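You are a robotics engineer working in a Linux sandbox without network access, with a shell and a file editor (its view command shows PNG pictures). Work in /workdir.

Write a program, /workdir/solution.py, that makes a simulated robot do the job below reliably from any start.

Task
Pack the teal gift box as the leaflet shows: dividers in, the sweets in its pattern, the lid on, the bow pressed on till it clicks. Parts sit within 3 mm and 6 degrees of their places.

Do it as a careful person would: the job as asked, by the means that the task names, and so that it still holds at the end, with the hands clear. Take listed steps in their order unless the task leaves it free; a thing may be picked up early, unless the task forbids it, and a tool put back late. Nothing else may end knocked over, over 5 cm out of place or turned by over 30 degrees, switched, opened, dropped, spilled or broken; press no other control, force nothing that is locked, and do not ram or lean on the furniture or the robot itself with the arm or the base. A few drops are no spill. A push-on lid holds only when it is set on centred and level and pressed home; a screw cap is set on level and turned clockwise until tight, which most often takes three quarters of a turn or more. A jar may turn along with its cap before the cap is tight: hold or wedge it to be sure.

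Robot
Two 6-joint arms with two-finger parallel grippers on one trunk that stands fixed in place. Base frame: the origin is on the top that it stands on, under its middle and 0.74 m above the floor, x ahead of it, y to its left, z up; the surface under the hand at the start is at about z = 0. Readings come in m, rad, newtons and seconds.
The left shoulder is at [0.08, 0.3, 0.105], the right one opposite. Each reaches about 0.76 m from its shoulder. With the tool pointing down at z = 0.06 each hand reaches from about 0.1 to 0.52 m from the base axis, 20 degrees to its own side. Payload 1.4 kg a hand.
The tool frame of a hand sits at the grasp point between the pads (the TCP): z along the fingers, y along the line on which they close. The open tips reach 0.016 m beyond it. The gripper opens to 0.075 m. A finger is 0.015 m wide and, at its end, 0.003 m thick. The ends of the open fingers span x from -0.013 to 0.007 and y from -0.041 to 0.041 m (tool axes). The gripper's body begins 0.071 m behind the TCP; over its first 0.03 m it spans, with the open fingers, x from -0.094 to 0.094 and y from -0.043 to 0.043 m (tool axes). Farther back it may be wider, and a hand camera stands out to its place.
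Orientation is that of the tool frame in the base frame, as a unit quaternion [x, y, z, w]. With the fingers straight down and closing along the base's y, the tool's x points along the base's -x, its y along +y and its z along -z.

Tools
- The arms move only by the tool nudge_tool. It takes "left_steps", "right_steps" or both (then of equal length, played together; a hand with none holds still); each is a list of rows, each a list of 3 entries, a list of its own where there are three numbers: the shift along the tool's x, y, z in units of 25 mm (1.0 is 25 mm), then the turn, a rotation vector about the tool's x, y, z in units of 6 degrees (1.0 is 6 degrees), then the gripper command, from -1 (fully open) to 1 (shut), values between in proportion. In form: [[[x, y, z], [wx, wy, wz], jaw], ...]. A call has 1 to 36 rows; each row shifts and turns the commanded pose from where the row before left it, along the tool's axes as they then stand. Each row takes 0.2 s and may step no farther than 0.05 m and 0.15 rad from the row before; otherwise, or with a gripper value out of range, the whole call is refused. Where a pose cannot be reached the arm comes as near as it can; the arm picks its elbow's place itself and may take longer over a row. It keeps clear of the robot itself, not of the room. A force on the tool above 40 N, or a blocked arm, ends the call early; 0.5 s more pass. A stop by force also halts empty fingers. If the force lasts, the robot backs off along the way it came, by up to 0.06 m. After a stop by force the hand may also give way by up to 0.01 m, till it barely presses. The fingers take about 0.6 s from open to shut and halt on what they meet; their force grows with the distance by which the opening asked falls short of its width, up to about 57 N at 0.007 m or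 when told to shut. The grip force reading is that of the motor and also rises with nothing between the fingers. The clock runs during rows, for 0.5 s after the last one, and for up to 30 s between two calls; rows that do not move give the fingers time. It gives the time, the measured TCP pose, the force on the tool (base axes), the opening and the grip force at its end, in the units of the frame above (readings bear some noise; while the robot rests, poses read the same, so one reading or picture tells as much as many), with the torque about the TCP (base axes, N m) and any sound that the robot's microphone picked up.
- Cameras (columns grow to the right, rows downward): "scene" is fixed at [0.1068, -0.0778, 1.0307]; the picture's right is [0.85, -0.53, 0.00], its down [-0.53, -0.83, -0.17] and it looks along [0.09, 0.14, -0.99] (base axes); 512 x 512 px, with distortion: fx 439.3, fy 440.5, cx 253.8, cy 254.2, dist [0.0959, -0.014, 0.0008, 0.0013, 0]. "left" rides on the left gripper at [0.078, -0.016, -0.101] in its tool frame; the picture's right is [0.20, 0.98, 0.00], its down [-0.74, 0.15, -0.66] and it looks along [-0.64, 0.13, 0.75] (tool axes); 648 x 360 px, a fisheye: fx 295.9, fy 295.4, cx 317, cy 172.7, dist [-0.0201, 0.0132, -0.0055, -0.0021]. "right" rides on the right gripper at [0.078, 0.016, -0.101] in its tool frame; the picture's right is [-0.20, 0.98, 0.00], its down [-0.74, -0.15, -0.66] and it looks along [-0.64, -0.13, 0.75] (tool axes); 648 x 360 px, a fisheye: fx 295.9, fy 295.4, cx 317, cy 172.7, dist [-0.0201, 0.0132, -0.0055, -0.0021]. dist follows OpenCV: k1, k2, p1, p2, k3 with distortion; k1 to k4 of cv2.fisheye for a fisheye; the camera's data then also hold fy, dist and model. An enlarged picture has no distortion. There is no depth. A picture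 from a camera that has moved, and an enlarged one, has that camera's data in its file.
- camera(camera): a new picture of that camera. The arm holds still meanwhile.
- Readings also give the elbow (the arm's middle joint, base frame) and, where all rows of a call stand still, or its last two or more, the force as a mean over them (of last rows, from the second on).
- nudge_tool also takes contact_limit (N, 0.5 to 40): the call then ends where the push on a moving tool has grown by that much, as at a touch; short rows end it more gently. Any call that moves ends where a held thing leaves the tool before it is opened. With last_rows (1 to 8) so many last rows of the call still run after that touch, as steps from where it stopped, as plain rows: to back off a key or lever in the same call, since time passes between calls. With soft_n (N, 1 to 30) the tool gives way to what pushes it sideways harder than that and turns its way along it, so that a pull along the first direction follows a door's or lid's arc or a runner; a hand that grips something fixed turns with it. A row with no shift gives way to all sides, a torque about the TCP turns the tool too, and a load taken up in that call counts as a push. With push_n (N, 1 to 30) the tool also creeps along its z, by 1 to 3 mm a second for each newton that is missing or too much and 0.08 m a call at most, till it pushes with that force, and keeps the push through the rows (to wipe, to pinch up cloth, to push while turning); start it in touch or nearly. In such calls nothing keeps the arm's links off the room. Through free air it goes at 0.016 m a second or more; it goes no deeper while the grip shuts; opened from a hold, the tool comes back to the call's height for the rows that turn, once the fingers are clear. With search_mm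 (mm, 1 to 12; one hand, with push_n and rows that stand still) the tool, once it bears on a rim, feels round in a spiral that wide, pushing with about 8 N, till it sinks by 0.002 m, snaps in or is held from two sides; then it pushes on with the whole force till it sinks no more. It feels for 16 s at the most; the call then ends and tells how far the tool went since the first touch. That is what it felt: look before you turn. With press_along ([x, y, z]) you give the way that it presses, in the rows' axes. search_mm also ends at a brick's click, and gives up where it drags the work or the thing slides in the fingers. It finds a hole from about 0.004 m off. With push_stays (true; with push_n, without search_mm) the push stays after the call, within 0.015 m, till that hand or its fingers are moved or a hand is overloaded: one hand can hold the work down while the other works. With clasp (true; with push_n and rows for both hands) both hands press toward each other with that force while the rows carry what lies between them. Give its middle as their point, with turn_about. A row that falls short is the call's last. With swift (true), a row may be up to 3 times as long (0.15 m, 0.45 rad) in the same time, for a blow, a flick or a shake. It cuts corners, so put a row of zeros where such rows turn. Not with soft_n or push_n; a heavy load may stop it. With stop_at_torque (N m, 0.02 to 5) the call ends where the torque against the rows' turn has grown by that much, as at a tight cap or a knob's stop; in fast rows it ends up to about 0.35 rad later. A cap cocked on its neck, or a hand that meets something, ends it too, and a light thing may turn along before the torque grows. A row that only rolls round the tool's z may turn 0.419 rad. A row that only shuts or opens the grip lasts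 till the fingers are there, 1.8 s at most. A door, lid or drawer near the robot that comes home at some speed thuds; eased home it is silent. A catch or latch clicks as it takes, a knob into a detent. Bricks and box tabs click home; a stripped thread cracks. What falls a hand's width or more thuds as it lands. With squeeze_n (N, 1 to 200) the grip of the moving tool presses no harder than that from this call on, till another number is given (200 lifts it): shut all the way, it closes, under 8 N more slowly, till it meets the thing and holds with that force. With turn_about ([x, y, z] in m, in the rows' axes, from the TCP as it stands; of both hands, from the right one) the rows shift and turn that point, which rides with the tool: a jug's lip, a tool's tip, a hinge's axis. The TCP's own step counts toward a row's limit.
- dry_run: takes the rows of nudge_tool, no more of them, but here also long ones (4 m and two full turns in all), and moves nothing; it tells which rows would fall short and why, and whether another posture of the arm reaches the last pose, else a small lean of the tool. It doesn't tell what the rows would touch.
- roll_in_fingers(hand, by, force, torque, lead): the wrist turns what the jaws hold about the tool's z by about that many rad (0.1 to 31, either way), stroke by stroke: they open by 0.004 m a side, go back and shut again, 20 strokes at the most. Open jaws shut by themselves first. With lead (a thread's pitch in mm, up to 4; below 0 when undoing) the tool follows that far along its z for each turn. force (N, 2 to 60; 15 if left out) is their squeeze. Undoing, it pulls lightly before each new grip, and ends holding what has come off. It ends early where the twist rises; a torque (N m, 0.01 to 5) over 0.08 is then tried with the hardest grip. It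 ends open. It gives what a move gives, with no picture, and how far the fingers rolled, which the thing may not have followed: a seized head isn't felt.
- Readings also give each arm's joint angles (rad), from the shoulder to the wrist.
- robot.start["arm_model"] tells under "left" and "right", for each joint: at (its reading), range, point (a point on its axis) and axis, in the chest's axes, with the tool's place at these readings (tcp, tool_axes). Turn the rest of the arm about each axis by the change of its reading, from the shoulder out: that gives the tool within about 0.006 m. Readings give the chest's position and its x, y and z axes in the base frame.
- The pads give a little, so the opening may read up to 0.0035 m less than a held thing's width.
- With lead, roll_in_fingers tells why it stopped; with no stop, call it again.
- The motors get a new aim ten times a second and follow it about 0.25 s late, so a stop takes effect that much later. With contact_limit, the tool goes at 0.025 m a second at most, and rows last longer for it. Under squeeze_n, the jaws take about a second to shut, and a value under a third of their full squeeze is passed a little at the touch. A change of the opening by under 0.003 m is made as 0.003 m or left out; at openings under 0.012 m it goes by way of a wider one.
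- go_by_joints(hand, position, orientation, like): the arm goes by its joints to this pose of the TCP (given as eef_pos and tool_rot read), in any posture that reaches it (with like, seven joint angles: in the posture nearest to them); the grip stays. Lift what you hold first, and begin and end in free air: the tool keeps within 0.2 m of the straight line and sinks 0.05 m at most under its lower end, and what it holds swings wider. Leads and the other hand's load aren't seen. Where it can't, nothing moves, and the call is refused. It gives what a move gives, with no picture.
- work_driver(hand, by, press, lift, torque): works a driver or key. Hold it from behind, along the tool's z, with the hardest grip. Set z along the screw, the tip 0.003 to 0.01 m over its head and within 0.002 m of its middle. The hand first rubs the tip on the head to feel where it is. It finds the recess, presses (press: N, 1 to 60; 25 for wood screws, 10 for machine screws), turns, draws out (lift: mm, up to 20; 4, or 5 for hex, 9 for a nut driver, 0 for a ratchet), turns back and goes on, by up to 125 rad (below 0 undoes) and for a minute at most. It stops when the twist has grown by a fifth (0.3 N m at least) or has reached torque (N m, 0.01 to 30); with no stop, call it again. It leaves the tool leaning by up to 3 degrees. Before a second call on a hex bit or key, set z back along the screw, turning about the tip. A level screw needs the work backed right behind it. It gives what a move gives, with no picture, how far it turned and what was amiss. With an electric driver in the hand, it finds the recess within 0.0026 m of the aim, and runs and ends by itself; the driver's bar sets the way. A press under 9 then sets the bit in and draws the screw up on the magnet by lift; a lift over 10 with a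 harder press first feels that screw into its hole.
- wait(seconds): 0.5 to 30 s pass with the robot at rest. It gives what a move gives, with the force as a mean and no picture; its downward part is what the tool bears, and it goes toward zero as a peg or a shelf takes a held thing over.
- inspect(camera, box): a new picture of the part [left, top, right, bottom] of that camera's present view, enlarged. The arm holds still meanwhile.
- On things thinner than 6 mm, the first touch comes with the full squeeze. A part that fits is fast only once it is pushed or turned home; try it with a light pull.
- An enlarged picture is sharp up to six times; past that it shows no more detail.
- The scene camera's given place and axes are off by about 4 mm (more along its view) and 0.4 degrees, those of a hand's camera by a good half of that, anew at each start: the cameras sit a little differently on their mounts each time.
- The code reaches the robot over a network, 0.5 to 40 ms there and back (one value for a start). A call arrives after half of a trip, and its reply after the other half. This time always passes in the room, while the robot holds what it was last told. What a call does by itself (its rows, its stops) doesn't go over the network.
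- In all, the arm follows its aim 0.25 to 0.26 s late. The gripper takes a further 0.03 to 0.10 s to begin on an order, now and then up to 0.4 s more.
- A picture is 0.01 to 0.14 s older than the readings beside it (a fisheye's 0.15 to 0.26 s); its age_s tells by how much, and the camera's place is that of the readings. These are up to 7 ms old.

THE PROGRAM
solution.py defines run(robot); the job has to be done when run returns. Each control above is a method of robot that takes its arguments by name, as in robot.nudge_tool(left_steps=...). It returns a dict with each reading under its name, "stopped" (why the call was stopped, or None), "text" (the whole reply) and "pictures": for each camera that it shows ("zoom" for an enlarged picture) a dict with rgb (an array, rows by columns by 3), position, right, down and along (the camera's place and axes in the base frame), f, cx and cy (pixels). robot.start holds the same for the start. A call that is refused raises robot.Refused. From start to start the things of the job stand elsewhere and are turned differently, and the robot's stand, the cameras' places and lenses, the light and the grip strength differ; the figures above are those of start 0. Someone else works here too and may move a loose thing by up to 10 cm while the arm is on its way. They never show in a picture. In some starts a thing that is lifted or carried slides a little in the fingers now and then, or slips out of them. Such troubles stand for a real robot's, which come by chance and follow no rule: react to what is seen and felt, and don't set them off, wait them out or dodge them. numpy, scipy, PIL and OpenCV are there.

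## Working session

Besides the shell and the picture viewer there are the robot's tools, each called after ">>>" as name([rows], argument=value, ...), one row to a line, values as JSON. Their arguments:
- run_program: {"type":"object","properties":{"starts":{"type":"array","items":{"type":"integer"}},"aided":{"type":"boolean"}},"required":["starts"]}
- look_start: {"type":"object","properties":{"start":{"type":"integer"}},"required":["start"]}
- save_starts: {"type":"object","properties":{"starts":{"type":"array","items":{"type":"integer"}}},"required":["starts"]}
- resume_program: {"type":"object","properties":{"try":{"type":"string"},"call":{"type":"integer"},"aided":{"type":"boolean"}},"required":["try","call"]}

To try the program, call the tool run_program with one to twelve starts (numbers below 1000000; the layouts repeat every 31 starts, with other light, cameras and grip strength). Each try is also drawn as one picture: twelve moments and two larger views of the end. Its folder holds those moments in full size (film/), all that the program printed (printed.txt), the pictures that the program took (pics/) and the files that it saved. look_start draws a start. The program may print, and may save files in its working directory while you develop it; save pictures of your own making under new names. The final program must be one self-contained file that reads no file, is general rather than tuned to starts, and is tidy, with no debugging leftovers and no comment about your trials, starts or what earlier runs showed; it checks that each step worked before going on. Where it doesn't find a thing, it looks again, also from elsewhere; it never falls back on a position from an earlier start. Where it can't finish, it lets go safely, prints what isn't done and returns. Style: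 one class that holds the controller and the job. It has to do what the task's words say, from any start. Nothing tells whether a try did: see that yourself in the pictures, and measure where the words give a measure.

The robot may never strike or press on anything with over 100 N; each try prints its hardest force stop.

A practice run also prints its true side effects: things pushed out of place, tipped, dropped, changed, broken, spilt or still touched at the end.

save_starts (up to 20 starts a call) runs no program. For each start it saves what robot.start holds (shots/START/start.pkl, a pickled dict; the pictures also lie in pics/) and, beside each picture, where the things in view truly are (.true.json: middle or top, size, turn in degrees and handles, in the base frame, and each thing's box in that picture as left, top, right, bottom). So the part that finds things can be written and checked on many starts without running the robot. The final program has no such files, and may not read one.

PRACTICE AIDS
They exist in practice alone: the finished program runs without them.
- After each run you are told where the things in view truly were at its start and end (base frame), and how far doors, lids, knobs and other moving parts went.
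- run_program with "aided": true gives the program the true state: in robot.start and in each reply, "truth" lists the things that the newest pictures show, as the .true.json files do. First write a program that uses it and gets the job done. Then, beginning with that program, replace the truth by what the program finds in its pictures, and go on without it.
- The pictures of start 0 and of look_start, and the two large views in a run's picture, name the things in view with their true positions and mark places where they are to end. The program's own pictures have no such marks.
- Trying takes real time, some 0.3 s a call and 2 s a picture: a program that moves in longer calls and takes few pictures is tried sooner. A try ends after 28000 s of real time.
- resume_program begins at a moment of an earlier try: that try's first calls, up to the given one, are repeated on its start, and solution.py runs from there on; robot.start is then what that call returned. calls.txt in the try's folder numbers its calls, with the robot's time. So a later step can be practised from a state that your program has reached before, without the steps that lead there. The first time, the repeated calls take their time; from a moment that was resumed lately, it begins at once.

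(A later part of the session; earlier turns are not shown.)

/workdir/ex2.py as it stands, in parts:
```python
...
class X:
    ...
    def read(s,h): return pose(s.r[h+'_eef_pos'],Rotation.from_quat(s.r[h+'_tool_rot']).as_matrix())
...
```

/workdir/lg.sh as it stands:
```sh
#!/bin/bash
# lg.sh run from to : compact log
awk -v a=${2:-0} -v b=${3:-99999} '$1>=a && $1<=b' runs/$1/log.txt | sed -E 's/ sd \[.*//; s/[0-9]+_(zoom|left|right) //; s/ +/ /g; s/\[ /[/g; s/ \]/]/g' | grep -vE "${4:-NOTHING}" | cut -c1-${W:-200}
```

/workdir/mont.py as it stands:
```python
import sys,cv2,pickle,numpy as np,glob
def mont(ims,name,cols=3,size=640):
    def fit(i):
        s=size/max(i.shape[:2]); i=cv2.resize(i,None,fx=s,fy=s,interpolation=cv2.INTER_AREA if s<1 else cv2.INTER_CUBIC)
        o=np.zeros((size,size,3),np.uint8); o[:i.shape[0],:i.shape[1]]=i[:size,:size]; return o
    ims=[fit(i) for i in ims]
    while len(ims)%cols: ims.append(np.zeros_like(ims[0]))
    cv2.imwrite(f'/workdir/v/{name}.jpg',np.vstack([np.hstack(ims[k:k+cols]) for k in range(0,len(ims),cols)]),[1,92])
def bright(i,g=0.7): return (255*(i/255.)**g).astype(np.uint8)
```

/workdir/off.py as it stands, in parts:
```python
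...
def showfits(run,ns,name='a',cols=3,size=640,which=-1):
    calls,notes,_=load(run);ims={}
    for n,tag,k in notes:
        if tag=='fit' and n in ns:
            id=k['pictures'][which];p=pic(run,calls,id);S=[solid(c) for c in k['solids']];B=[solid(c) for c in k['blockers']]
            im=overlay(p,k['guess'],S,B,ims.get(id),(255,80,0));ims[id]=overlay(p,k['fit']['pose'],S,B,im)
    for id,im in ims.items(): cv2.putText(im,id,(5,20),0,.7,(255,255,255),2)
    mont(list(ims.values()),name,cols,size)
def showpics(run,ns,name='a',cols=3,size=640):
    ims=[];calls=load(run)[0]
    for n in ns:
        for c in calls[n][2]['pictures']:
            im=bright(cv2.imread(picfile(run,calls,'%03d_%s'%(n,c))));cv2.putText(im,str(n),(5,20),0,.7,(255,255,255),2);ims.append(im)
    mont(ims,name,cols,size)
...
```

```bash
cd /workdir && cat src/e_find.py src/d_parts.py; cat off.py
```

```text
# ---------------------------------------------------------------- finding things anywhere on the table

TABLE = (np.array([0.0, -0.62]), np.array([0.66, 0.76]))
HAND_SIGHT = 0.36


def top_view(pictures, height, cell=MM, steep=0.4):
    """Pictures laid flat on a level plane, the sharpest on top: rows run along y, columns along x.

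    What is seen at an angle whose sine is less than steep is left out.
    """
    xs, ys = (np.arange(low, high, cell) for low, high in zip(*TABLE))
    points = np.stack(np.broadcast_arrays(xs[None], ys[:, None], height), -1)
    rgb, sharpness = np.zeros(points.shape, np.uint8), np.zeros(points.shape[:2])
    for picture in pictures:
        local = apply(inv(picture["camera"]), points[::4, ::4])
        pixels, depth = (cv2.resize(a, None, fx=4, fy=4)[2:len(ys) + 2, 2:len(xs) + 2]
                         for a in (np.pad(b, ((0, 1), (0, 1), (0, 0)), "edge").astype(np.float32)
                                   for b in (project(picture, local), local)))
        sharp = picture["f"] / norm(depth) ** 2 * in_view(picture, pixels, 2) * (depth[..., 2] > 0.3 * norm(depth))
        sharp *= cv2.remap(picture["hidden"], pixels, None, cv2.INTER_NEAREST) == 0
        sharp *= norm(depth) < (HAND_SIGHT if picture.get("model") == "fisheye" else picture["camera"][2, 3] / steep)
        better = sharp > sharpness
        rgb[better] = cv2.remap(picture["rgb"], pixels, None, cv2.INTER_LINEAR)[better]
        sharpness[better] = sharp[better]
    seen = sharpness > 0
    rgb[~seen] = np.median(rgb[seen], axis=0) if seen.any() else 0
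    return {"rgb": rgb, "seen": seen, "points": points + np.r_[cell / 2, cell / 2, 0], "cell": cell}


def stencil(view, yaw, half_length, half_width, size):
    """A square mask that shows a rectangle of this size in mm, turned by yaw."""
    steps = np.arange(-size, size + 1) * view["cell"] / MM
    x, y = np.meshgrid(steps, steps)
    along, across = x * np.cos(yaw) + y * np.sin(yaw), y * np.cos(yaw) - x * np.sin(yaw)
    inside = np.minimum(half_length - np.abs(along), half_width - np.abs(across))
    return np.clip(inside * MM / view["cell"] + 0.5, 0, 1).astype(np.float32)


def patches(view, mask, close, trim, least):
    """The patches of a mask that lie wholly in view, each with its middle, size in mm and yaw.

    Gaps up to twice close are filled first, and then strands up to twice trim are dropped.
    """
    mask = mask.astype(np.uint8)
    for operation, radius in ((cv2.MORPH_CLOSE, close), (cv2.MORPH_OPEN, trim)):
        disc = cv2.getStructuringElement(cv2.MORPH_ELLIPSE, (2 * radius + 1,) * 2)
        mask = cv2.morphologyEx(mask, operation, disc)
    labels, _ = ndimage.label(mask)
    fringe = ndimage.binary_dilation(~view["seen"], iterations=3, border_value=1)
    found = []
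    for label, window in enumerate(ndimage.find_objects(labels), 1):
        inside = labels[window] == label
        if inside.sum() >= least and not fringe[window][inside].any():
            points = view["points"][window][inside][:, :2]
            middle, sizes, angle = cv2.minAreaRect((points / MM).astype(np.float32))
            found.append(SimpleNamespace(
                middle=np.array(middle) * MM, length=max(sizes), width=min(sizes), area=inside.sum(),
                yaw=(angle + 90 * (sizes[1] > sizes[0])) * DEG))
    return found


def round_patches(view, mask, close, trim, low, high):
    """Middles of the patches that a round thing makes, also seen at a slant; the roundest first."""
    found = [p for p in patches(view, mask, close, trim, 0.5 * low ** 2)
             if low < p.width < high and p.length < 2.6 * p.width and p.area > 0.65 * p.length * p.width]
    return [p.middle for p in sorted(found, key=lambda p: p.length / p.width)]


def depth_in(mask):
    """How many cells it is from each cell of a mask to the mask's edge."""
    return cv2.distanceTransform(mask.astype(np.uint8), cv2.DIST_L2, 5)


def find_box(pictures):
    """The pose at which the box's rim best suits the teal in the pictures, at its foot and at its top."""
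    views = [top_view(pictures, height, 3 * MM, 0.1) for height in (0.002, 0.026)]
    low, high = ((tint(view, "veiled teal") > 0).astype(np.float32) for view in views)
    best = (0.55, [])
    for yaw in np.arange(0, np.pi, 3 * DEG):
        inner, outer, around = (stencil(views[0], yaw, 99 + k, 75.5 + k, 50) for k in (-10, 0, 12))
        rim, ring = (cv2.filter2D(teal, -1, mask / mask.sum(), borderType=cv2.BORDER_CONSTANT)
                     for teal, mask in (((low + high) / 2, outer - inner), (low * high, around - outer)))
        spot = np.unravel_index((rim - ring).argmax(), rim.shape)
        if rim[spot] - ring[spot] > best[0]:
            best = (rim[spot] - ring[spot], [flat(*views[0]["points"][spot][:2], yaw)])
    find_box.score = best[0]  #dev
    return {"box": best[1]}


def find_dividers(pictures):
    view = top_view(pictures, 0.019)
    streaks = patches(view, tint(view, "gold") > 0, 3, 0, 300)
    return {kind: [flat(*p.middle, p.yaw, 0.008) for p in streaks
                   if -10 < p.length - length < 28 and p.width < 34 and p.area > 2.4 * p.length]
            for kind, length in (("long", 184), ("short", 137))}


def find_lid(pictures):
    """The lid is clear, so it is found by its gold stud."""
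    view = top_view(pictures, 0.041)
    return {"lid": [flat(*xy) for xy in round_patches(view, tint(view, "gold") > 0, 3, 1, 10, 25)]}


def find_bow(pictures):
    view = top_view(pictures, 0.012)
    return {"bow": [flat(*xy) for xy in round_patches(view, tint(view, "red") > 0, 4, 5, 38, 60)]}


def find_sweets(pictures):
    """Sweets are round patches that are dark brown, pink or speckled."""
    view = top_view(pictures, 0.018)
    red, green, blue = np.moveaxis(cv2.GaussianBlur(view["rgb"].astype(np.float32), (0, 0), 1.5), 2, 0)
    other = (tint(view, "teal") > 0) | (tint(view, "gold") > 0)
    pink = ((red - green) / (red + green + 12) > 0.17) & (blue > np.maximum(0.92 * green, 0.36 * red))
    pink &= red > 0.7 * np.median(red)
    dark = (green < 0.42 * np.median(green)) & (red > green) & (red < 2.2 * green) & ~pink
    shade = np.log(view["rgb"].sum(2, dtype=np.float32) + 30)
    grain = cv2.medianBlur(np.abs(shade - cv2.medianBlur(shade, 5)), 5)
    speckled = (grain > max(0.012, 2.5 * np.median(np.r_[0, grain[view["seen"]]]))) & ~dark & ~pink & ~other
    speckled &= green > 0.6 * np.median(green)
    around = cv2.medianBlur(view["rgb"], 71)
    dark &= (green < 0.6 * around[..., 1]) | (around[..., 1] > 1.2 * around[..., 0])
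    broad = depth_in((green < 0.65 * np.median(green)) & (red > green)) > 25
    dark &= depth_in(~broad) > 40
    find_sweets.view = dict(view, masks=[dark, speckled, pink])  #dev
    return {kind: [flat(*xy, 0, 0.004) for xy in round_patches(view, mask, 2, 7, 21, 40)]
            for kind, mask in (("chocolate", dark), ("coconut", speckled), ("pink", pink))}


def flavour_at(picture, middle):
    """The flavour of the sweet whose ball has this middle in the camera's frame."""
    spots = np.stack(np.meshgrid(*[np.linspace(-7, 7, 15) * MM] * 2, 0), -1) + middle
    red, green, blue = np.median(sample(tint(picture, "rgb"), project(picture, spots)).reshape(-1, 3), axis=0)
    light = np.percentile(picture["rgb"][..., 1], 75)
    flavour_at.last = (red, green, blue, light)  #dev
    if red < 1.42 * green and red > 0.42 * light:
        return "coconut"
    return "chocolate" if blue < 0.85 * green or red < 0.35 * light else "pink"


def cell_is_filled(picture, cell, blockers):
    """Whether the cell at this pose in the camera's frame shows other colours than the box's; None if it is hidden."""
    spots = apply(cell, np.stack(np.meshgrid(*[np.linspace(-8, 8, 9) * MM] * 2, 0.017), -1).reshape(-1, 3))
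    pixels = project(picture, spots)
    shown = in_view(picture, pixels, 2) & (first_hit(blockers, np.zeros(3), unit(spots)) > norm(spots))
    if shown.mean() < 0.6:
        return None
    teal, gold = (sample(tint(picture, colour), pixels[shown]) for colour in ("teal", "gold"))
    cell_is_filled.last = np.mean((teal < -0.12) & (gold < -0.02))  #dev
    return np.mean((teal < -0.12) & (gold < -0.02)) > 0.4


def grain_mismatch(picture, T, blockers):
    """The share of a sweet at this pose that looks smooth where it should be sprinkled, or the other way round."""
    ways = unit(np.stack(np.meshgrid(*[np.linspace(-17, 17, 35) * MM] * 2, 0), -1).reshape(-1, 3) + apply(T, UP * BALL))
    reach = first_hit(placed(T, SWEET), np.zeros(3), ways)
    shown = reach < first_hit(blockers, np.zeros(3), ways)
    if shown.sum() < 100:
        return 1.0
    grain = sample(tint(picture, "sprinkled"), project(picture, ways[shown]))
    cup = apply(inv(T), ways[shown] * reach[shown, None])[:, 2] < 0.0105
    return np.mean(cup != (grain < min(0.018, 0.4 * np.percentile(grain, 80))))


# ---------------------------------------------------------------- the leaflet's steps

def part_kind(name, finder, places, **traits):
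    """How a kind of part is found, seen, held and set down. Lengths among the traits are in mm.

    marks: solids that a hand's camera fits, with their colour and whether they need a close-up;
    turns: how many turned poses are alike where it is taken and where it is put; holds: the x and yaw
    at which the fingers may take it; tips: their height on it; width: what a sound grip reads;
    opening, parting: of the fingers before and after; entry: the straight way down to its place;
    radius: what a turn's error acts on; leeway: how far from its place it may seem, sideways and upward;
    perch: how far beside the box a fallen part may still rest on it, and how high it then lies.
    """
    usual = {"holds": [(0, 0)], "squeeze": 200, "radius": 0, "presses": (), "travel": 95, "yaw_step": None,
             "slender": False, "leeway": (2.4, 3), "found_within": spread((5, 5, 0.5), 0.1),
             "strays_within": spread((0, 0, 3), 0), "perch": (0, 0), "lands_within": spread(1.5, (0.3, 1, 1))}
    return SimpleNamespace(name=name, finder=finder, places=places, shape=traits["marks"][0][0], **{**usual, **traits})


def divider_kind(name, half, offsets, places):
    return part_kind(name, find_dividers, places, marks=[(DIVIDERS[name], "gold", False)], slender=True, turns=(2, 2),
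                     holds=[(x, 0) for x in offsets], tips=7, width=(0.9, 6), opening=24, parting=16, top=18, entry=27,
                     radius=half, leeway=(5, 5), found_within=spread((7, 5, 0.4), (0.3, 0.3, 2)),
                     held_within=spread((1, 0.1, 0.6), (0.2, 0.4, 0.15)), slides_within=spread((6, 0.3, 5), (0.5, 6, 0.5)))


def sweet_kind(flavour):
    cells = [cell for cell, letter in zip(CELLS, "".join(PATTERN)) if FLAVOURS[letter] == flavour]
    return part_kind(flavour, find_sweets, cells, marks=[(SWEET, "rough", True)], turns=(24, 24), tips=16,
                     width=(25, 28.3), opening=46, parting=33.5, squeeze=3, top=29.5, entry=26, leeway=(2.2, 3),
                     lands_within=spread((2, 2, 0.3), 0.1), held_within=spread((1, 0.3, 1), 0.2),
                     slides_within=spread((2.5, 0.3, 1.5), 0.2), strays_within=spread((2, 2, 6), 0), perch=(0, 6))


STEPS = [
    divider_kind("long", 92, (-35, 35, 72), [flat(0, side * PITCH / 2, 0, FLOOR) for side in (-1, 1)]),
    divider_kind("short", 68, (-9, 37), [flat(k * PITCH, 0, np.pi / 2, FLOOR) for k in (0, -1, 1)]),
    sweet_kind("chocolate"), sweet_kind("coconut"), sweet_kind("pink"),
    part_kind("lid", find_lid, [flat(0, 0, 0, FLANGE)], marks=[(STUD, "gold", True), (LID_LINES, "trim", False)],
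              turns=(2, 2), holds=[(0, yaw) for yaw in range(15, 180, 30)], yaw_step=5, tips=41, width=(13, 22),
              opening=40, parting=34, top=54, entry=33, radius=100, presses=(12,), travel=115,
              held_within=spread(1, 1), slides_within=spread(4, 4), strays_within=spread((6, 6, 12), (6, 6, 0)),
              perch=(100, 17)),
    part_kind("bow", find_bow, [flat(0, 0, 0, FLANGE + LID_TOP)], marks=[(BOW, "red", True)],
              turns=(2, 2), holds=[(0, yaw) for yaw in range(0, 180, 15)], yaw_step=15, tips=4, width=(36, 50),
              opening=64, parting=60, top=30, entry=34, presses=(18, 24, 30, 35), travel=105,
              held_within=spread((1, 0.7, 1), 1.5), slides_within=spread((4, 2, 4), 6),
              strays_within=spread((5, 5, 4), (2, 2, 0)), perch=(0, 42))]


# ---------------------------------------------------------------- the parts and the hand

def slab(*levels):
    """A solid through level rectangles, each given as half length, half width and height in mm."""
    return solid([(i * a * MM, j * b * MM, z * MM) for a, b, z in levels for i in (-1, 1) for j in (-1, 1)])


def lathe(levels, sides=20):
    """A round solid through level circles, each given as radius and height in mm."""
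    turns = np.arange(sides) * 2 * np.pi / sides
    return solid([(r * MM * np.cos(a), r * MM * np.sin(a), z * MM) for r, z in levels for a in turns])


def upright(profile, thickness):
    """A plate that stands on the x axis, from the corners (x, z) of its face in mm."""
    return solid([(x * MM, side * thickness / 2 * MM, z * MM) for x, z in profile for side in (-1, 1)])


def divider_shape(half, notches, notched_up):
    """A divider, with its origin in the middle of its lower edge."""
    cuts = [-half] + [x + side * 1.9 for x in notches for side in (-1, 1)] + [half]
    pieces = [[(-half + 1.2, 0), (half - 1.2, 0), (half, 1.2), (half, 9), (-half, 9), (-half, 1.2)]]
    for a, b in zip(cuts[::2], cuts[1::2]):
        bevels = [(1.2, 16.8) if abs(x) == half else (1.7, 15.0) for x in (a, b)]
        pieces.append([(a, 8), (b, 8), (b, bevels[1][1]), (b - bevels[1][0], 18),
                       (a + bevels[0][0], 18), (a, bevels[0][1])])
    return [upright([(x, z if notched_up else 18 - z) for x, z in piece], 3.0) for piece in pieces]


def loop_ring(count, width, profile):
    """Ribbon loops in a ring, from the corners (radius, height) of a loop's side view in mm."""
    return [placed(flat(0, 0, 2 * np.pi * k / count), [upright(profile, width)])[0] for k in range(count)]


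def wire_frame(half_length, half_width, height):
    """The four thin lines of a level rectangle, given in mm."""
    return [placed(flat(x * MM, y * MM), [slab((a, b, height - 0.15), (a, b, height + 0.15))])[0] for side in (-1, 1)
            for x, y, a, b in ((side * half_length, 0, 0.15, half_width), (0, side * half_width, half_length, 0.15))]


def finger_shapes(opening, margin=0.0):
    """Both fingers in the tool frame, grown by a margin in mm."""
    levels = [(15.8 + margin, -5.5, 0.0, 2.85), (-12, -25, 0.25, 7.55), (-38, -47, 2.3, 18.4)]
    if margin:
        levels.append((-50, -57, 3.2, 23.0))
    return [solid([(x * MM, side * (opening / 2 + y * MM), z * MM) for z, back, inner, outer in pair
                   for x in (6.3 + margin, back - margin) for y in (inner - margin, outer + margin)])
            for pair in zip(levels, levels[1:]) for side in (-1, 1)]


PALM = placed(pose((-0.023, 0, 0)), [slab((37, 90, -42), (37, 90, -70)), slab((37, 50, -70), (37, 50, -200))])
BOX = [slab((101, 77.5, 0), (101.5, 78, 0.5), (101.5, 78, 4), (101, 77.5, 4.5)),
       slab((96.5, 73.1, 1), (96.5, 73.1, 23.6), (95, 71.55, 26))]
DIVIDERS = {"long": divider_shape(92.0, (-47, 0, 47), True), "short": divider_shape(68.5, (-23.5, 23.5), False)}
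SWEET = [lathe([(14.7 * np.cos(a), 14.9 + 14.5 * np.sin(a)) for a in np.radians([-20, 0, 18, 36, 54, 70, 85])]),
         lathe([(12.35, 0.0), (16.7, 12.0)])]
STUD = [lathe([(9, 38.1), (9, 52), (7.55, 54.2)], 12)]
LID_LINES = wire_frame(100.2, 76.85, 37.3) + wire_frame(100.15, 76.65, 2.0)
BOW = (loop_ring(8, 10.0, [(4, 3.7), (19.1, 7), (20.2, 7.2), (21.4, 8.2), (22.2, 9.8), (22.5, 11.5), (22.1, 13),
                           (21.3, 13.8), (20.1, 13.7)])
       + loop_ring(6, 8.5, [(3, 13.4), (16.3, 22.7), (16.9, 23.6), (16.8, 25.2), (16.2, 27.2), (15.1, 29),
                            (13.9, 30.2), (12.9, 30.3), (12.3, 29.4)])
       + [lathe([(12.2, 0), (14.5, 1.7), (9, 13)])])
CAMERA_HOUSING = placed(pose((0.07, 0, 0)), [slab((25, 35, -87), (25, 35, -130))])
HAND_CORNERS = MM * np.array([(10, 66, -42), (10, -66, -42), (-50, 60, -42), (-50, 0, -42), (-50, -60, -42), (97, -16, -87)])
BOX_WALLS = [placed(flat(x * MM, y * MM), [slab((a, b, 0), (a, b, 26))])[0]
             for x, y, a, b in ((94.5, 0, 2, 73), (-94.5, 0, 2, 73), (0, 71, 96.5, 2), (0, -71, 96.5, 2))]
POLE = [slab((50, 50, 0), (50, 50, 90))]
FINGER_TIP = 0.0158
BALL = 0.0149
FLOOR = 0.005
FLANGE = 0.0045
LID_TOP = 0.038
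PITCH = 0.047
CELLS = [flat((column - 1.5) * PITCH, (1 - row) * PITCH, 0, FLOOR) for row in range(3) for column in range(4)]
PATTERN = ["CKPC", "KPPK", "CPKC"]
FLAVOURS = {"C": "chocolate", "K": "coconut", "P": "pink"}
import pickle,cv2,sys,json,glob,numpy as np
from mont import *
exec(open('/workdir/solution.py').read())
class Fake:
    replay=1
    class Refused(Exception): pass
    def __init__(s,start): s.start=start
def packer(i): return GiftBoxPacker(Rec(Fake(pickle.load(open(f'/workdir/shots/{i}/start.pkl','rb')))))
def load(run): return pickle.load(open(f'/workdir/runs/{run}/log.pkl','rb'))
def picfile(run,calls,id):
    ids=['%03d_%s'%(i,c) for i,x in enumerate(calls) for c in sorted(x[2]['pictures'])]
    fs=sorted(glob.glob(f'/workdir/runs/{run}/pics/*.png'),key=lambda f:(int(f.split('/')[-1].split('_')[0]),f))
    assert len(fs)==len(ids),(len(fs),len(ids))
    return fs[ids.index(id)]
def pic(run,calls,id,shift=True):
    n,c=id.split('_');p=dict(calls[int(n)][2]['pictures'][c]);p['rgb']=cv2.imread(picfile(run,calls,id))[...,::-1].copy()
    if shift: p['cx']-=.5;p['cy']-=.5
    return p
def overlay(p,T,solids,blockers=(),im=None,col=(0,255,0),s=1):
    if im is None: im=cv2.resize(bright(p['rgb'][...,::-1]),None,fx=s,fy=s,interpolation=cv2.INTER_CUBIC)
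    P,N=outline(p,T,solids,blockers)
    for u in project(p,apply(T,P)): cv2.circle(im,tuple(np.round(((u+.5)*s-.5)*16).astype(int).tolist()),14,col,-1,cv2.LINE_AA,4)
    return im
def showfits(run,ns,name='a',cols=3,size=640,which=-1):
    calls,notes,_=load(run);ims={}
    for n,tag,k in notes:
        if tag=='fit' and n in ns:
            id=k['pictures'][which];p=pic(run,calls,id);S=[solid(c) for c in k['solids']];B=[solid(c) for c in k['blockers']]
            im=overlay(p,k['guess'],S,B,ims.get(id),(255,80,0));ims[id]=overlay(p,k['fit']['pose'],S,B,im)
    for id,im in ims.items(): cv2.putText(im,id,(5,20),0,.7,(255,255,255),2)
    mont(list(ims.values()),name,cols,size)
def showpics(run,ns,name='a',cols=3,size=640):
    ims=[];calls=load(run)[0]
    for n in ns:
        for c in calls[n][2]['pictures']:
            im=bright(cv2.imread(picfile(run,calls,'%03d_%s'%(n,c))));cv2.putText(im,str(n),(5,20),0,.7,(255,255,255),2);ims.append(im)
    mont(ims,name,cols,size)
def jpic(run,id):
    p=json.load(open(f'/workdir/runs/{run}/pics/{id}.json'));p['rgb']=cv2.imread(f'/workdir/runs/{run}/pics/{id}.png')[...,::-1].copy();p['cx']-=.5;p['cy']-=.5;return p
def getfit(run,n,colour=None,i=-1):
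    calls,notes,_=load(run);k=[k for m,tag,k in notes if m==n and tag=='fit' and colour in(None,k['colour'])][i]
    return k,[pic(run,calls,id) for id in k['pictures']],[solid(c) for c in k['solids']],[solid(c) for c in k['blockers']]
def zoomfit(run,n,colour=None,s=3,i=-1,T=None,S=None):
    k,P,S0,B=getfit(run,n,colour,i);p=P[-1];T=k['fit']['pose'] if T is None else T;S=S or S0
    im=overlay(p,T,S,B,s=s);u=project(p,apply(T,outline(p,T,S,B)[0]))
    if not len(u): return im
    c=(u.min(0)+u.max(0))/2;h=max(np.ptp(u,axis=0).max()/2+15,40)
    return cv2.getRectSubPix(im,(int(2*h*s),)*2,tuple((c*s).tolist()))
```

```bash
cd /workdir && W=170 ./lg.sh 035_start201 181 232; cat > t69.py <<'E'
exec(open('off.py').read())
showfits('035_start211',[714,717],'a',2,640)
showpics('035_start201',[183,186,192,194,210,213],'b',3,480)
E
python t69.py
```

```text
181 t351 fit teal share 0.99 n 361 d [-0.6 0.3 0.3] [-0.3 0.1 -0.]
181 t351 fit gold share 0.94 n 109 d [1.3 1.9 0.6] [0.3 -0.3 -0.1]
181 t351 check miss=[0.1 -1.2 3.3] tilt=0.109 est [-45.8 0.1 8.3] true [-47. 0.4 14.]
181 t351 search name=short looks=1 found=[[218.0, 439.0]]
181 t351 plan kind=short hand=left cost=0.142 grasp=[-9. 0. 22.8] [0. 180. 0.] source=[218.1 438.5 8.] [0. 0. 102.5] index=[47. 0.]
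184 t361 fit gold share 0.87 n 132 d [2.2 0.4 0.6] [1. -0.3 -0.]
186 t368 fit gold share 0.90 n 133 d [0.3 -0.3 0.8] [-0.5 0.1 0.3]
186 t368 settle miss=[-0.6 0.7 1.1 0.2 -0.7 0.5] error=2.095
188 t371 fit gold share 0.93 n 138 d [-0.5 -0.5 -0.3] [-0. 0.1 -0.2]
188 t371 settle miss=[0.5 -1.5 0.5 -0.3 -0.2 -0.2] error=2.202
190 t374 fit gold share 0.92 n 135 d [0.2 0.4 0.1] [-0.1 -0. 0.1]
190 t374 settle miss=[-0.4 0.9 -0.5 0.2 -0. 0.1] error=1.334
191 t376 creep miss=[0.3 -1.8 -0.7]
192 t377 down miss=[0.1 -1.6 -0.8] part=[217.8 440.7 8.1] [0.1 0.1 102.7] F=[1.7, 0.5, -0.6]
193 t378 grip opening=2.0 F=53.7 held=[1.4 0. 0.9] [0. 0. 0.]
195 t384 stopped why=stopped in row 16 (left hand): the held thing left the tool; the commanded pose is now the measured one text=['stopped in row 16 (left hand): the hel
197 t386 failed 
197 t386 search name=short looks=0 found=[]
206 t395 search name=short looks=1 found=[[262.0, 346.0]]
206 t395 plan kind=short hand=left cost=0.321 grasp=[37. 0. 22.8] [0. 180. 0.] source=[261.9 345.9 8.] [0. 0. 61.7] index=[47. 0.]
209 t407 fit gold share 0.50 n 76 d [5.6 -0. 2.3] [0.1 -0.1 -4.2]
211 t414 fit gold share 0.51 n 90 d [-7.2 4.4 -1.1] [0. -0. 4.1]
211 t414 settle miss=[-9.7 -1.7 -1.6 0.1 0. 4.1] error=15.029
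213 t418 fit gold share 0.50 n 91 d [-0.3 0.5 0.5] [0. -0. 0.2]
213 t418 settle miss=[-0.6 -0.1 0.8 -0.1 -0.1 0.2] error=1.038
214 t420 creep miss=[-0.2 -2. -0.5]
215 t420 down miss=[-0.1 -2. -0.6] part=[257.7 346.7 9.] [0. -0. 61.6] F=[-0.8, -1.2, -0.1]
216 t421 grip opening=0.0 F=42.1 held=[1.8 0. 0.7] [0. 0.1 0.]
218 t425 failed 
218 t425 search name=short looks=0 found=[]
227 t434 search name=short looks=1 found=[[262.0, 346.0]]
227 t434 plan kind=short hand=left cost=0.744 grasp=[36.8 0. 23.1] [-0. -170. -0.] source=[262.1 345.8 8.] [-0. -0. -118.3] index=[47. 0.]
230 t447 fit gold share 0.50 n 75 d [-6.3 0.1 3.2] [-0.1 0.1 -4.2]
```

```bash
cd /workdir && cat src/a_geom.py src/b_fit.py
```

```text
"""Packs the gift box: dividers, sweets, lid and bow, guided by the hand cameras."""
import itertools
from types import SimpleNamespace

import cv2
import numpy as np
from scipy import ndimage, optimize
from scipy.spatial import ConvexHull
from scipy.spatial.transform import Rotation

MM = 0.001
DEG = np.pi / 180
UP = np.array([0.0, 0.0, 1.0])


# ---------------------------------------------------------------- poses

def pose(position=(0, 0, 0), turn=(0, 0, 0)):
    """A 4x4 pose from a position and a rotation vector or matrix."""
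    T = np.eye(4)
    turn = np.array(turn, float)
    T[:3, :3] = turn if turn.ndim == 2 else cv2.Rodrigues(turn)[0]
    T[:3, 3] = position
    return T


def inv(T):
    return pose(-T[:3, :3].T @ T[:3, 3], T[:3, :3].T)


def apply(T, points):
    return np.asarray(points) @ T[:3, :3].T + T[:3, 3]


def rotvec(R):
    return Rotation.from_matrix(R[:3, :3]).as_rotvec()


def gap(A, B):
    """Shift and turn that lead from pose B to pose A, in their common frame."""
    return np.r_[A[:3, 3] - B[:3, 3], rotvec(A[:3, :3] @ B[:3, :3].T)]


def moved(T, step):
    """The pose T shifted and turned about its own origin, along the outer frame's axes."""
    step = np.r_[step, np.zeros(6 - len(step))]
    return pose(T[:3, 3] + step[:3], pose(turn=step[3:])[:3, :3] @ T[:3, :3])


def raised(T, height):
    return moved(T, UP * height)


def flat(x, y, yaw=0.0, z=0.0):
    return pose((x, y, z), UP * yaw)


def yaw_of(T):
    return np.arctan2(T[1, 0], T[0, 0])


def tilt_of(T):
    return np.arccos(np.clip(T[2, 2], -1, 1))


def heading_of(T):
    """The yaw toward which the z axis of a pose leans."""
    return np.arctan2(T[1, 2], T[0, 2])


def turned_about(T, point, turn):
    return pose(point, turn) @ pose(-point) @ T


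def wrap(angle, period=2 * np.pi):
    return (angle + period / 2) % period - period / 2


def norm(v):
    return np.linalg.norm(v, axis=-1)


def unit(v):
    return v / np.maximum(norm(v), 1e-12)[..., None]


# ---------------------------------------------------------------- cameras

def given_pose(picture):
    axes = np.column_stack([picture["right"], picture["down"], picture["along"]])
    return pose(picture["position"], Rotation.from_matrix(axes).as_matrix())


def lens_radius(picture, angle):
    """Distance from the picture's centre, in focal lengths, of a ray at this angle to the axis."""
    if picture.get("model") == "fisheye":
        k, a = picture["dist"], angle ** 2
        return angle * (1 + a * (k[0] + a * (k[1] + a * (k[2] + a * k[3]))))
    return np.tan(angle)


def radial_warp(picture, xy):
    if picture.get("model") != "radial":
        return xy
    k1, k2, p1, p2, k3 = picture["dist"]
    x, y = xy[..., 0], xy[..., 1]
    r = np.minimum(x * x + y * y, 1.5)
    gain = 1 + r * (k1 + r * (k2 + r * k3))
    return np.stack([x * gain + 2 * p1 * x * y + p2 * (r + 2 * x * x),
                     y * gain + 2 * p2 * x * y + p1 * (r + 2 * y * y)], -1)


def project(picture, points):
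    """Pixels of points given in the camera's frame."""
    points = np.asarray(points, float)
    angle = np.minimum(np.arctan2(norm(points[..., :2]), points[..., 2]), 1.4)
    xy = radial_warp(picture, unit(points[..., :2]) * lens_radius(picture, angle)[..., None])
    return xy * (picture["f"], picture.get("fy", picture["f"])) + (picture["cx"], picture["cy"])


def rays(picture, pixels):
    """Unit rays, in the camera's frame, through these pixels."""
    seen = np.asarray(pixels, float) - (picture["cx"], picture["cy"])
    seen = xy = seen / (picture["f"], picture.get("fy", picture["f"]))
    for _ in range(6 if picture.get("model") == "radial" else 0):
        xy = xy + seen - radial_warp(picture, xy)
    radius = norm(xy)
    angle = np.arctan(radius)
    for _ in range(5 if picture.get("model") == "fisheye" else 0):
        angle = np.minimum(angle + radius - lens_radius(picture, angle), 1.4)
    return np.concatenate([unit(xy) * np.sin(angle)[..., None], np.cos(angle)[..., None]], -1)


def in_view(picture, pixels, margin=0):
    height, width = picture["rgb"].shape[:2]
    u, v = pixels[..., 0], pixels[..., 1]
    inside = (u >= margin) & (v >= margin) & (u <= width - 1 - margin) & (v <= height - 1 - margin)
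    if picture.get("model") == "fisheye":
        inside &= np.hypot(u - picture["cx"], v - picture["cy"]) < 0.48 * width - margin
    return inside


def on_plane(picture, camera, pixels, height):
    """Where the rays through these pixels meet a level plane."""
    way = rays(picture, pixels) @ camera[:3, :3].T
    return camera[:3, 3] + way * ((height - camera[2, 3]) / np.minimum(way[..., 2], -1e-3))[..., None]


def sample(image, pixels):
    flat_pixels = np.asarray(pixels, np.float32).reshape(-1, 2)
    count = len(flat_pixels)
    grid = np.zeros((count // 1000 + 1, 1000, 2), np.float32)
    grid.reshape(-1, 2)[:count] = flat_pixels
    values = cv2.remap(image, grid, None, cv2.INTER_LINEAR, borderMode=cv2.BORDER_REPLICATE)
    return values.reshape((-1,) + image.shape[2:])[:count].reshape(pixels.shape[:-1] + image.shape[2:])


# ---------------------------------------------------------------- solids

def solid(corners):
    """The convex hull of these corners: its planes, its edges and the two planes at each edge."""
    corners = np.array(corners, float)
    hull = ConvexHull(corners)
    edges, sides = [], []
    for face, neighbours in enumerate(hull.neighbors):
        for k, other in enumerate(neighbours):
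            if other > face and hull.equations[face, :3] @ hull.equations[other, :3] < 0.99999:
                edges.append(corners[np.delete(hull.simplices[face], k)])
                sides.append(hull.equations[[face, other]])
    planes = hull.equations[np.unique(hull.equations.round(6), axis=0, return_index=True)[1]]
    return {"corners": corners[hull.vertices], "planes": planes,
            "edges": np.array(edges), "sides": np.array(sides)}


def placed(T, solids):
    back = inv(T)
    return [{"corners": apply(T, s["corners"]), "planes": s["planes"] @ back,
             "edges": apply(T, s["edges"]), "sides": s["sides"] @ back} for s in solids]


def corners_of(solids):
    return np.concatenate([s["corners"] for s in solids])


def lowest(T, solids):
    return apply(T, corners_of(solids))[:, 2].min()


def veils(solids):
    """Solids in a camera's frame, drawn toward it so that they hide all that overlaps them."""
    return [solid(0.1 * s["corners"]) for s in solids]


def first_hit(solids, origin, ways):
    """How far each ray goes till it meets one of the solids (infinite where it meets none)."""
    best = np.full(len(ways), np.inf)
    for s in solids:
        slope = ways @ s["planes"][:, :3].T
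        reach = -(s["planes"] @ np.r_[origin, 1]) / np.where(np.abs(slope) < 1e-12, 1e-12, slope)
        enter = np.where(slope < 0, reach, -np.inf).max(1)
        leave = np.where(slope < 0, np.inf, reach).min(1)
        best = np.where((enter < leave) & (enter > 0), np.minimum(best, enter), best)
    return best


def shadow(picture, blockers):
    """A mask of the pixels that these solids, given in the camera's frame, hide or come close to."""
    height, width = picture["rgb"].shape[:2]
    pixels = np.stack(np.meshgrid(np.arange(2, width, 4), np.arange(2, height, 4)), -1)
    hidden = np.isfinite(first_hit(blockers, np.zeros(3), rays(picture, pixels).reshape(-1, 3)))
    hidden = ndimage.binary_dilation(hidden.reshape(pixels.shape[:2]))
    return cv2.resize(hidden.astype(np.uint8), (width, height), interpolation=cv2.INTER_NEAREST)


def outline(picture, T, solids, blockers=(), spacing=4.0, clear=3.0):
    """Visible outline of solids at pose T in the camera's frame; blockers are in that frame too.

    Returns points in the solids' frame and the outward normals in the picture.
    """
    eye = inv(T)[:3, 3]
    edges = []
    for s in solids:
        facing = s["sides"] @ np.r_[eye, 1] > 0
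        edges.append(s["edges"][facing[:, 0] != facing[:, 1]])
    edges = np.concatenate(edges)
    length = norm(np.diff(project(picture, apply(T, edges)), axis=1)[:, 0])
    counts = np.clip(np.round(length / spacing), 1, 400).astype(int)
    index = np.repeat(np.arange(len(edges)), counts)
    share = (np.arange(len(index)) - np.repeat(np.cumsum(counts) - counts, counts) + 0.5) / counts[index]
    way = edges[index, 1] - edges[index, 0]
    points = edges[index, 0] + way * share[:, None]
    pixels = project(picture, apply(T, points))
    keep = in_view(picture, pixels, 4)
    points, pixels, way = points[keep], pixels[keep], way[keep]
    normals = unit(project(picture, apply(T, points + 1e-4 * unit(way))) - pixels)[:, ::-1] * (1, -1)

    def covered(offset):
        return np.isfinite(first_hit(solids, eye, rays(picture, pixels + offset * normals) @ T[:3, :3]))

    ahead, behind = covered(0.15), covered(-0.15)
    normals[ahead] *= -1
    keep = (ahead != behind) & ~covered(clear)
    depth = norm(points - eye)
    for offset in (-clear, 0, clear):
        keep &= first_hit(blockers, np.zeros(3), rays(picture, pixels + offset * normals)) > depth
    return points[keep], normals[keep]


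# ---------------------------------------------------------------- fitting outlines

def tint(picture, name):
    """A map that is above zero where the picture has this colour."""
    maps = picture.setdefault("maps", {})
    if name not in maps:
        rgb = picture["rgb"].astype(np.float32)
        red, green, blue = np.moveaxis(cv2.GaussianBlur(rgb, (0, 0), 0.7), 2, 0)
        if name == "rgb":
            maps[name] = rgb
        elif name == "teal":
            maps[name] = (0.6 * green + 0.4 * blue - red) / (green + red + 12) - 0.13
        elif name == "veiled teal":
            teal = tint(picture, "teal")
            maps[name] = 2 * (teal - np.median(teal[(teal < -0.05) & (green >= np.median(green))]) - 0.06)
        elif name == "gold":
            maps[name] = np.minimum((green - blue) / (green + blue + 20) - 0.27,
                                    (green - 0.62 * red) / (red + 12))
        elif name == "red":
            maps[name] = (red - np.maximum(green, blue)) / (red + green + 12) - 0.36
        elif name == "trim":
            maps[name] = 0.5 * np.log((red + 10) * (green + 10) / (blue + 10) ** 2)
        elif name == "dark":
            maps[name] = -np.log(red + green + 10)
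        elif name == "sprinkled":
            maps[name] = np.sqrt(np.maximum(0, cv2.cornerMinEigenVal(np.log(red + green + blue + 60), 11) / 4))
        elif name == "rough":
            shade = np.log(red + green + blue + 60)
            grain = np.abs(shade - cv2.GaussianBlur(shade, (0, 0), 1.5))
            maps[name] = 0.25 * np.log(cv2.GaussianBlur(grain, (0, 0), 1.5) + 0.006)
    return maps[name]


def find_edges(picture, colour, pixels, normals, reach):
    """Per point, the offset along its normal at which the colour ends (nan where it does not)."""
    if colour in ("rough", "trim"):
        return (find_borders if colour == "rough" else find_lines)(picture, pixels, normals, reach)
    steps = np.arange(-reach - 2, reach + 2.1, 0.5)
    spots = pixels[:, None] + normals[:, None] * steps[:, None]
    along = normals[:, ::-1] * (1, -1)
    profile = sample(tint(picture, colour), spots)
    drop = profile[:, :-7] - profile[:, 7:]
    middle = steps[3:-4] + 0.25
    if colour == "dark":
        ends = (drop > 0.2) & (drop >= 0.6 * drop.max(1, keepdims=True))
    else:
        ends = (drop > 0.08) & (profile[:, :-7] > -0.07) & (profile[:, 7:] < -0.04)
    ends &= drop >= ndimage.maximum_filter1d(np.where(ends, drop, 0), 5, axis=1)
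    offset = middle[np.where(ends, np.abs(middle), 1e6).argmin(1)]
    window = np.arange(-2.5, 2.6, 0.5)
    for _ in range(2):
        spots = pixels[:, None] + normals[:, None] * (offset[:, None] + window)[..., None]
        rgb = sum(sample(tint(picture, "rgb"), spots + k * along[:, None]) for k in (-1, 0, 1))
        inside, outside = rgb[:, :2].mean(1), rgb[:, -2:].mean(1)
        contrast = inside - outside
        if colour != "dark":
            grey = unit(outside + 1)
            contrast = contrast - 0.8 * grey * (contrast * grey).sum(1, keepdims=True)
        share = ((rgb - outside[:, None]) * contrast[:, None]).sum(2)
        share /= np.maximum(((inside - outside) * contrast).sum(1), 1)[:, None]
        offset = offset + np.clip(0.5 * np.clip(share, -0.1, 1.1).sum(1) - 2.75, -1.5, 1.5)
    good = ends.any(1) & in_view(picture, pixels + normals * offset[:, None], 3)
    return np.where(good, offset, np.nan)


def find_borders(picture, pixels, normals, reach):
    """Like find_edges for a thing of any colour: the nearest sharp step with a smooth outside."""
    steps = np.arange(-reach - 1.5, reach + 8.1, 0.5)
    spots = pixels[:, None] + normals[:, None] * steps[:, None]
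    along = normals[:, None, ::-1] * (1, -1)
    shade = np.log(sum(sample(tint(picture, "rgb"), spots + k * along) for k in (-1, 0, 1)) + 60)
    slope = norm(shade[:, 4:] - shade[:, :-4])
    peak = slope[:, 1:-13]
    outside = np.max([slope[:, 7 + k:slope.shape[1] - 7 + k] for k in range(8)], axis=0)
    ends = (peak > 0.07) & (peak >= slope[:, :-14]) & (peak > slope[:, 2:-12]) & (outside < 0.4 * peak)
    bend = np.minimum(slope[:, :-14] - 2 * peak + slope[:, 2:-12], -1e-6)
    middle = steps[3:-15] + np.where(ends, 0.25 * (slope[:, :-14] - slope[:, 2:-12]) / bend, 0)
    best = np.where(ends, np.abs(middle), 1e6).argmin(1)
    return np.where(ends.any(1), middle[np.arange(len(best)), best], np.nan)


def find_lines(picture, pixels, normals, reach):
    """Like find_edges for the middle of the nearest thin line that is yellower than both its sides."""
    steps = np.arange(-reach - 4.5, reach + 4.6, 0.5)
    spots = pixels[:, None] + normals[:, None] * steps[:, None]
    along = normals[:, None, ::-1] * (1, -1)
    profile = np.mean([sample(tint(picture, "trim"), spots + k * along) for k in range(-4, 5, 2)], axis=0)
    profile = ndimage.gaussian_filter1d(profile, 1.2, axis=1)
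    peak, before, after = profile[:, 9:-9], profile[:, 8:-10], profile[:, 10:-8]
    sides = np.maximum(*(np.minimum(profile[:, k:k - 18], profile[:, k + 2:k - 16]) for k in (1, 15)))
    lines = (peak - sides > 0.012) & (peak >= before) & (peak > after)
    middle = steps[9:-9] + np.where(lines, 0.25 * (before - after) / np.minimum(before - 2 * peak + after, -1e-9), 0)
    best = np.where(lines, np.abs(middle), 1e6).argmin(1)
    return np.where(lines.any(1), middle[np.arange(len(best)), best], np.nan)


def spread(shift, turn):
    """Covariance of a pose from its deviations in mm and degrees (one or three of each)."""
    return np.diag(np.r_[np.ones(3) * shift * MM, np.ones(3) * turn * DEG] ** 2)


def step_of(T):
    return np.r_[T[:3, 3], rotvec(T)]


def stepped(T, step):
    return T @ pose(step[:3], step[3:])


def pixel_slopes(picture, T, points, normals):
    """How far each point moves along its normal for each small step of the pose T."""
    base = project(picture, apply(T, points))
    moves = [project(picture, apply(stepped(T, 1e-5 * e), points)) - base for e in np.eye(6)]
    return np.stack([(m * normals).sum(1) for m in moves], 1) / 1e-5


def fit_outline(pictures, solids, colour, guess, covariance, blockers=()):
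    """Pose of solids in the frame of a camera, from the edges of their colour in its pictures."""
    start = search_outline(pictures[0], solids, colour, guess, covariance, blockers)[1]
    fit = refine_outline(pictures, solids, colour, guess, covariance, blockers, start)
    if fit.share < 0.8:
        other = refine_outline(pictures, solids, colour, guess, covariance, blockers, guess)
        return other if other.share > fit.share + 0.05 else fit
    return fit


def refine_outline(pictures, solids, colour, guess, covariance, blockers, T):
    """Draws the pose T to the nearest edges. Distances are in pixels of the first picture, the widest."""
    slender = np.ptp(corners_of(solids)[:, 1]) < 5 * MM
    prior = np.linalg.inv(covariance)
    information, share, count = np.zeros((6, 6)), 0.0, 0
    grain = 2.5 if colour == "rough" else 1.0
    for reach in grain * np.array([8, 5, 3, 2]):
        if slender and reach == 3:
            T = search_lengthwise(pictures[0], solids, colour, T, (inv(T) @ guess)[0, 3], covariance[0, 0] ** 0.5, blockers)
        found, expected = [], 0
        for picture in pictures:
            zoom = picture["f"] / pictures[0]["f"]
            points, normals = outline(picture, T, solids, blockers, 4.0 * zoom ** 0.5)
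            if len(points) < 3:
                continue
            pixels = project(picture, apply(T, points))
            offset = find_edges(picture, colour, pixels, normals, reach * zoom)
            good = np.isfinite(offset)
            expected += len(points)
            aims = pixels[good] + normals[good] * offset[good, None]
            found.append((picture, points[good], normals[good], aims, zoom ** 0.5))
        if sum(len(f[1]) for f in found) < 6:
            return SimpleNamespace(pose=guess, share=0.0, count=0, information=np.zeros((6, 6)))
        for scale in np.array([0.6, 0.4, 0.25, 0.2]) * reach:
            slopes = np.concatenate([pixel_slopes(p, T, x, n) / z for p, x, n, _, z in found])
            miss = np.concatenate([((a - project(p, apply(T, x))) * n).sum(1) / z for p, x, n, a, z in found])
            weight = 1 / (1 + (miss / scale) ** 2) ** 2 / (0.6 + 0.5 * scale) ** 2
            information = slopes.T @ (slopes * weight[:, None])
            pull = slopes.T @ (weight * miss) - prior @ step_of(inv(guess) @ T)
            T = stepped(T, np.linalg.solve(information + prior, pull))
        count = int((np.abs(miss) < grain).sum())
        share = count / expected
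    return SimpleNamespace(pose=T, share=share, count=count, information=information)


def search_outline(picture, solids, colour, guess, covariance, blockers=(), tries=3000):
    """The score and pose, among those that the covariance allows, whose outline suits the picture best."""
    random = np.random.default_rng(1)
    shade, inward = tint(picture, colour), 1.5
    if colour == "trim":
        shade, inward = 4 * shade, 0
    elif colour not in ("dark", "rough"):
        shade = np.clip(shade, -0.1, 0.1) * 2
    root, centre, T, score = np.linalg.cholesky(covariance), np.zeros(6), guess, np.zeros(1)
    for width, blur in ((1.0, 2.0), (0.5, 1.5), (0.25, 1.0), (0.1, 0.7)):
        points, normals = outline(picture, T, solids, blockers, 6.0)
        if len(points) < 6:
            break
        keep = random.permutation(len(points))[:120]
        points, normals = points[keep], normals[keep]
        base = project(picture, apply(T, points))
        slopes = np.stack([project(picture, apply(stepped(T, 1e-5 * e), points)) - base for e in np.eye(6)])
        draws = random.normal(size=(tries, 6)) * width * random.uniform(0.3, 1.3, (tries, 1))
        draws[0] = 0
        pixels = base + np.tensordot(draws @ root.T, slopes / 1e-5, 1)
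        soft = cv2.GaussianBlur(shade, (0, 0), blur)
        drop = sample(soft, pixels - inward * blur * normals) - sample(soft, pixels + (1.5 if inward else 4) * blur * normals)
        score = (np.clip(drop, -0.1, 0.3) * in_view(picture, pixels)).mean(1)
        score -= 0.001 * ((draws + centre) ** 2).sum(1)
        centre = centre + draws[np.argmax(score)]
        T = stepped(guess, root @ centre)
    return score.max(), T


def search_lengthwise(picture, solids, colour, T, expected, deviation, blockers):
    """The pose T of a thin plate, slid along its x to where it covers most of its colour.

    Seen along its length, such a plate shows too little of its ends for the edges to tell that.
    """
    reach = min(3 * deviation + MM, 0.03)
    half, thickness, height = corners_of(solids).max(0)
    grid = np.meshgrid(np.arange(-half - reach, half + reach, 0.7 * MM) + expected,
                       np.array([-0.6, 0.6]) * thickness, np.linspace(0.1, 0.95, 6) * height)
    points = apply(T, np.stack(grid, -1).reshape(-1, 3))
    points = points[in_view(picture, project(picture, points), 2)]
    points = points[first_hit(blockers, np.zeros(3), unit(points)) > norm(points)]
    shade = tint(picture, colour)
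    ground = cv2.morphologyEx(cv2.GaussianBlur(shade, (0, 0), 2.5), cv2.MORPH_OPEN, np.ones((71, 71), np.uint8))
    worth = np.clip(sample(shade - np.maximum(ground, -0.17), project(picture, points)) / 0.04 - 2, -1, 1)
    shifts = np.linspace(-reach, reach, 2 * int(reach / (0.7 * MM)) + 1)
    scores = [worth[np.isfinite(first_hit(solids, inv(T)[:3, 3] - (expected + shift, 0, 0), unit(points) @ T[:3, :3]))].sum()
              for shift in shifts]
    search_lengthwise.last = (shifts, np.array(scores))  #dev
    return T @ pose((expected + shifts[np.argmax(scores - 3 * (shifts / deviation) ** 2)], 0, 0))
```

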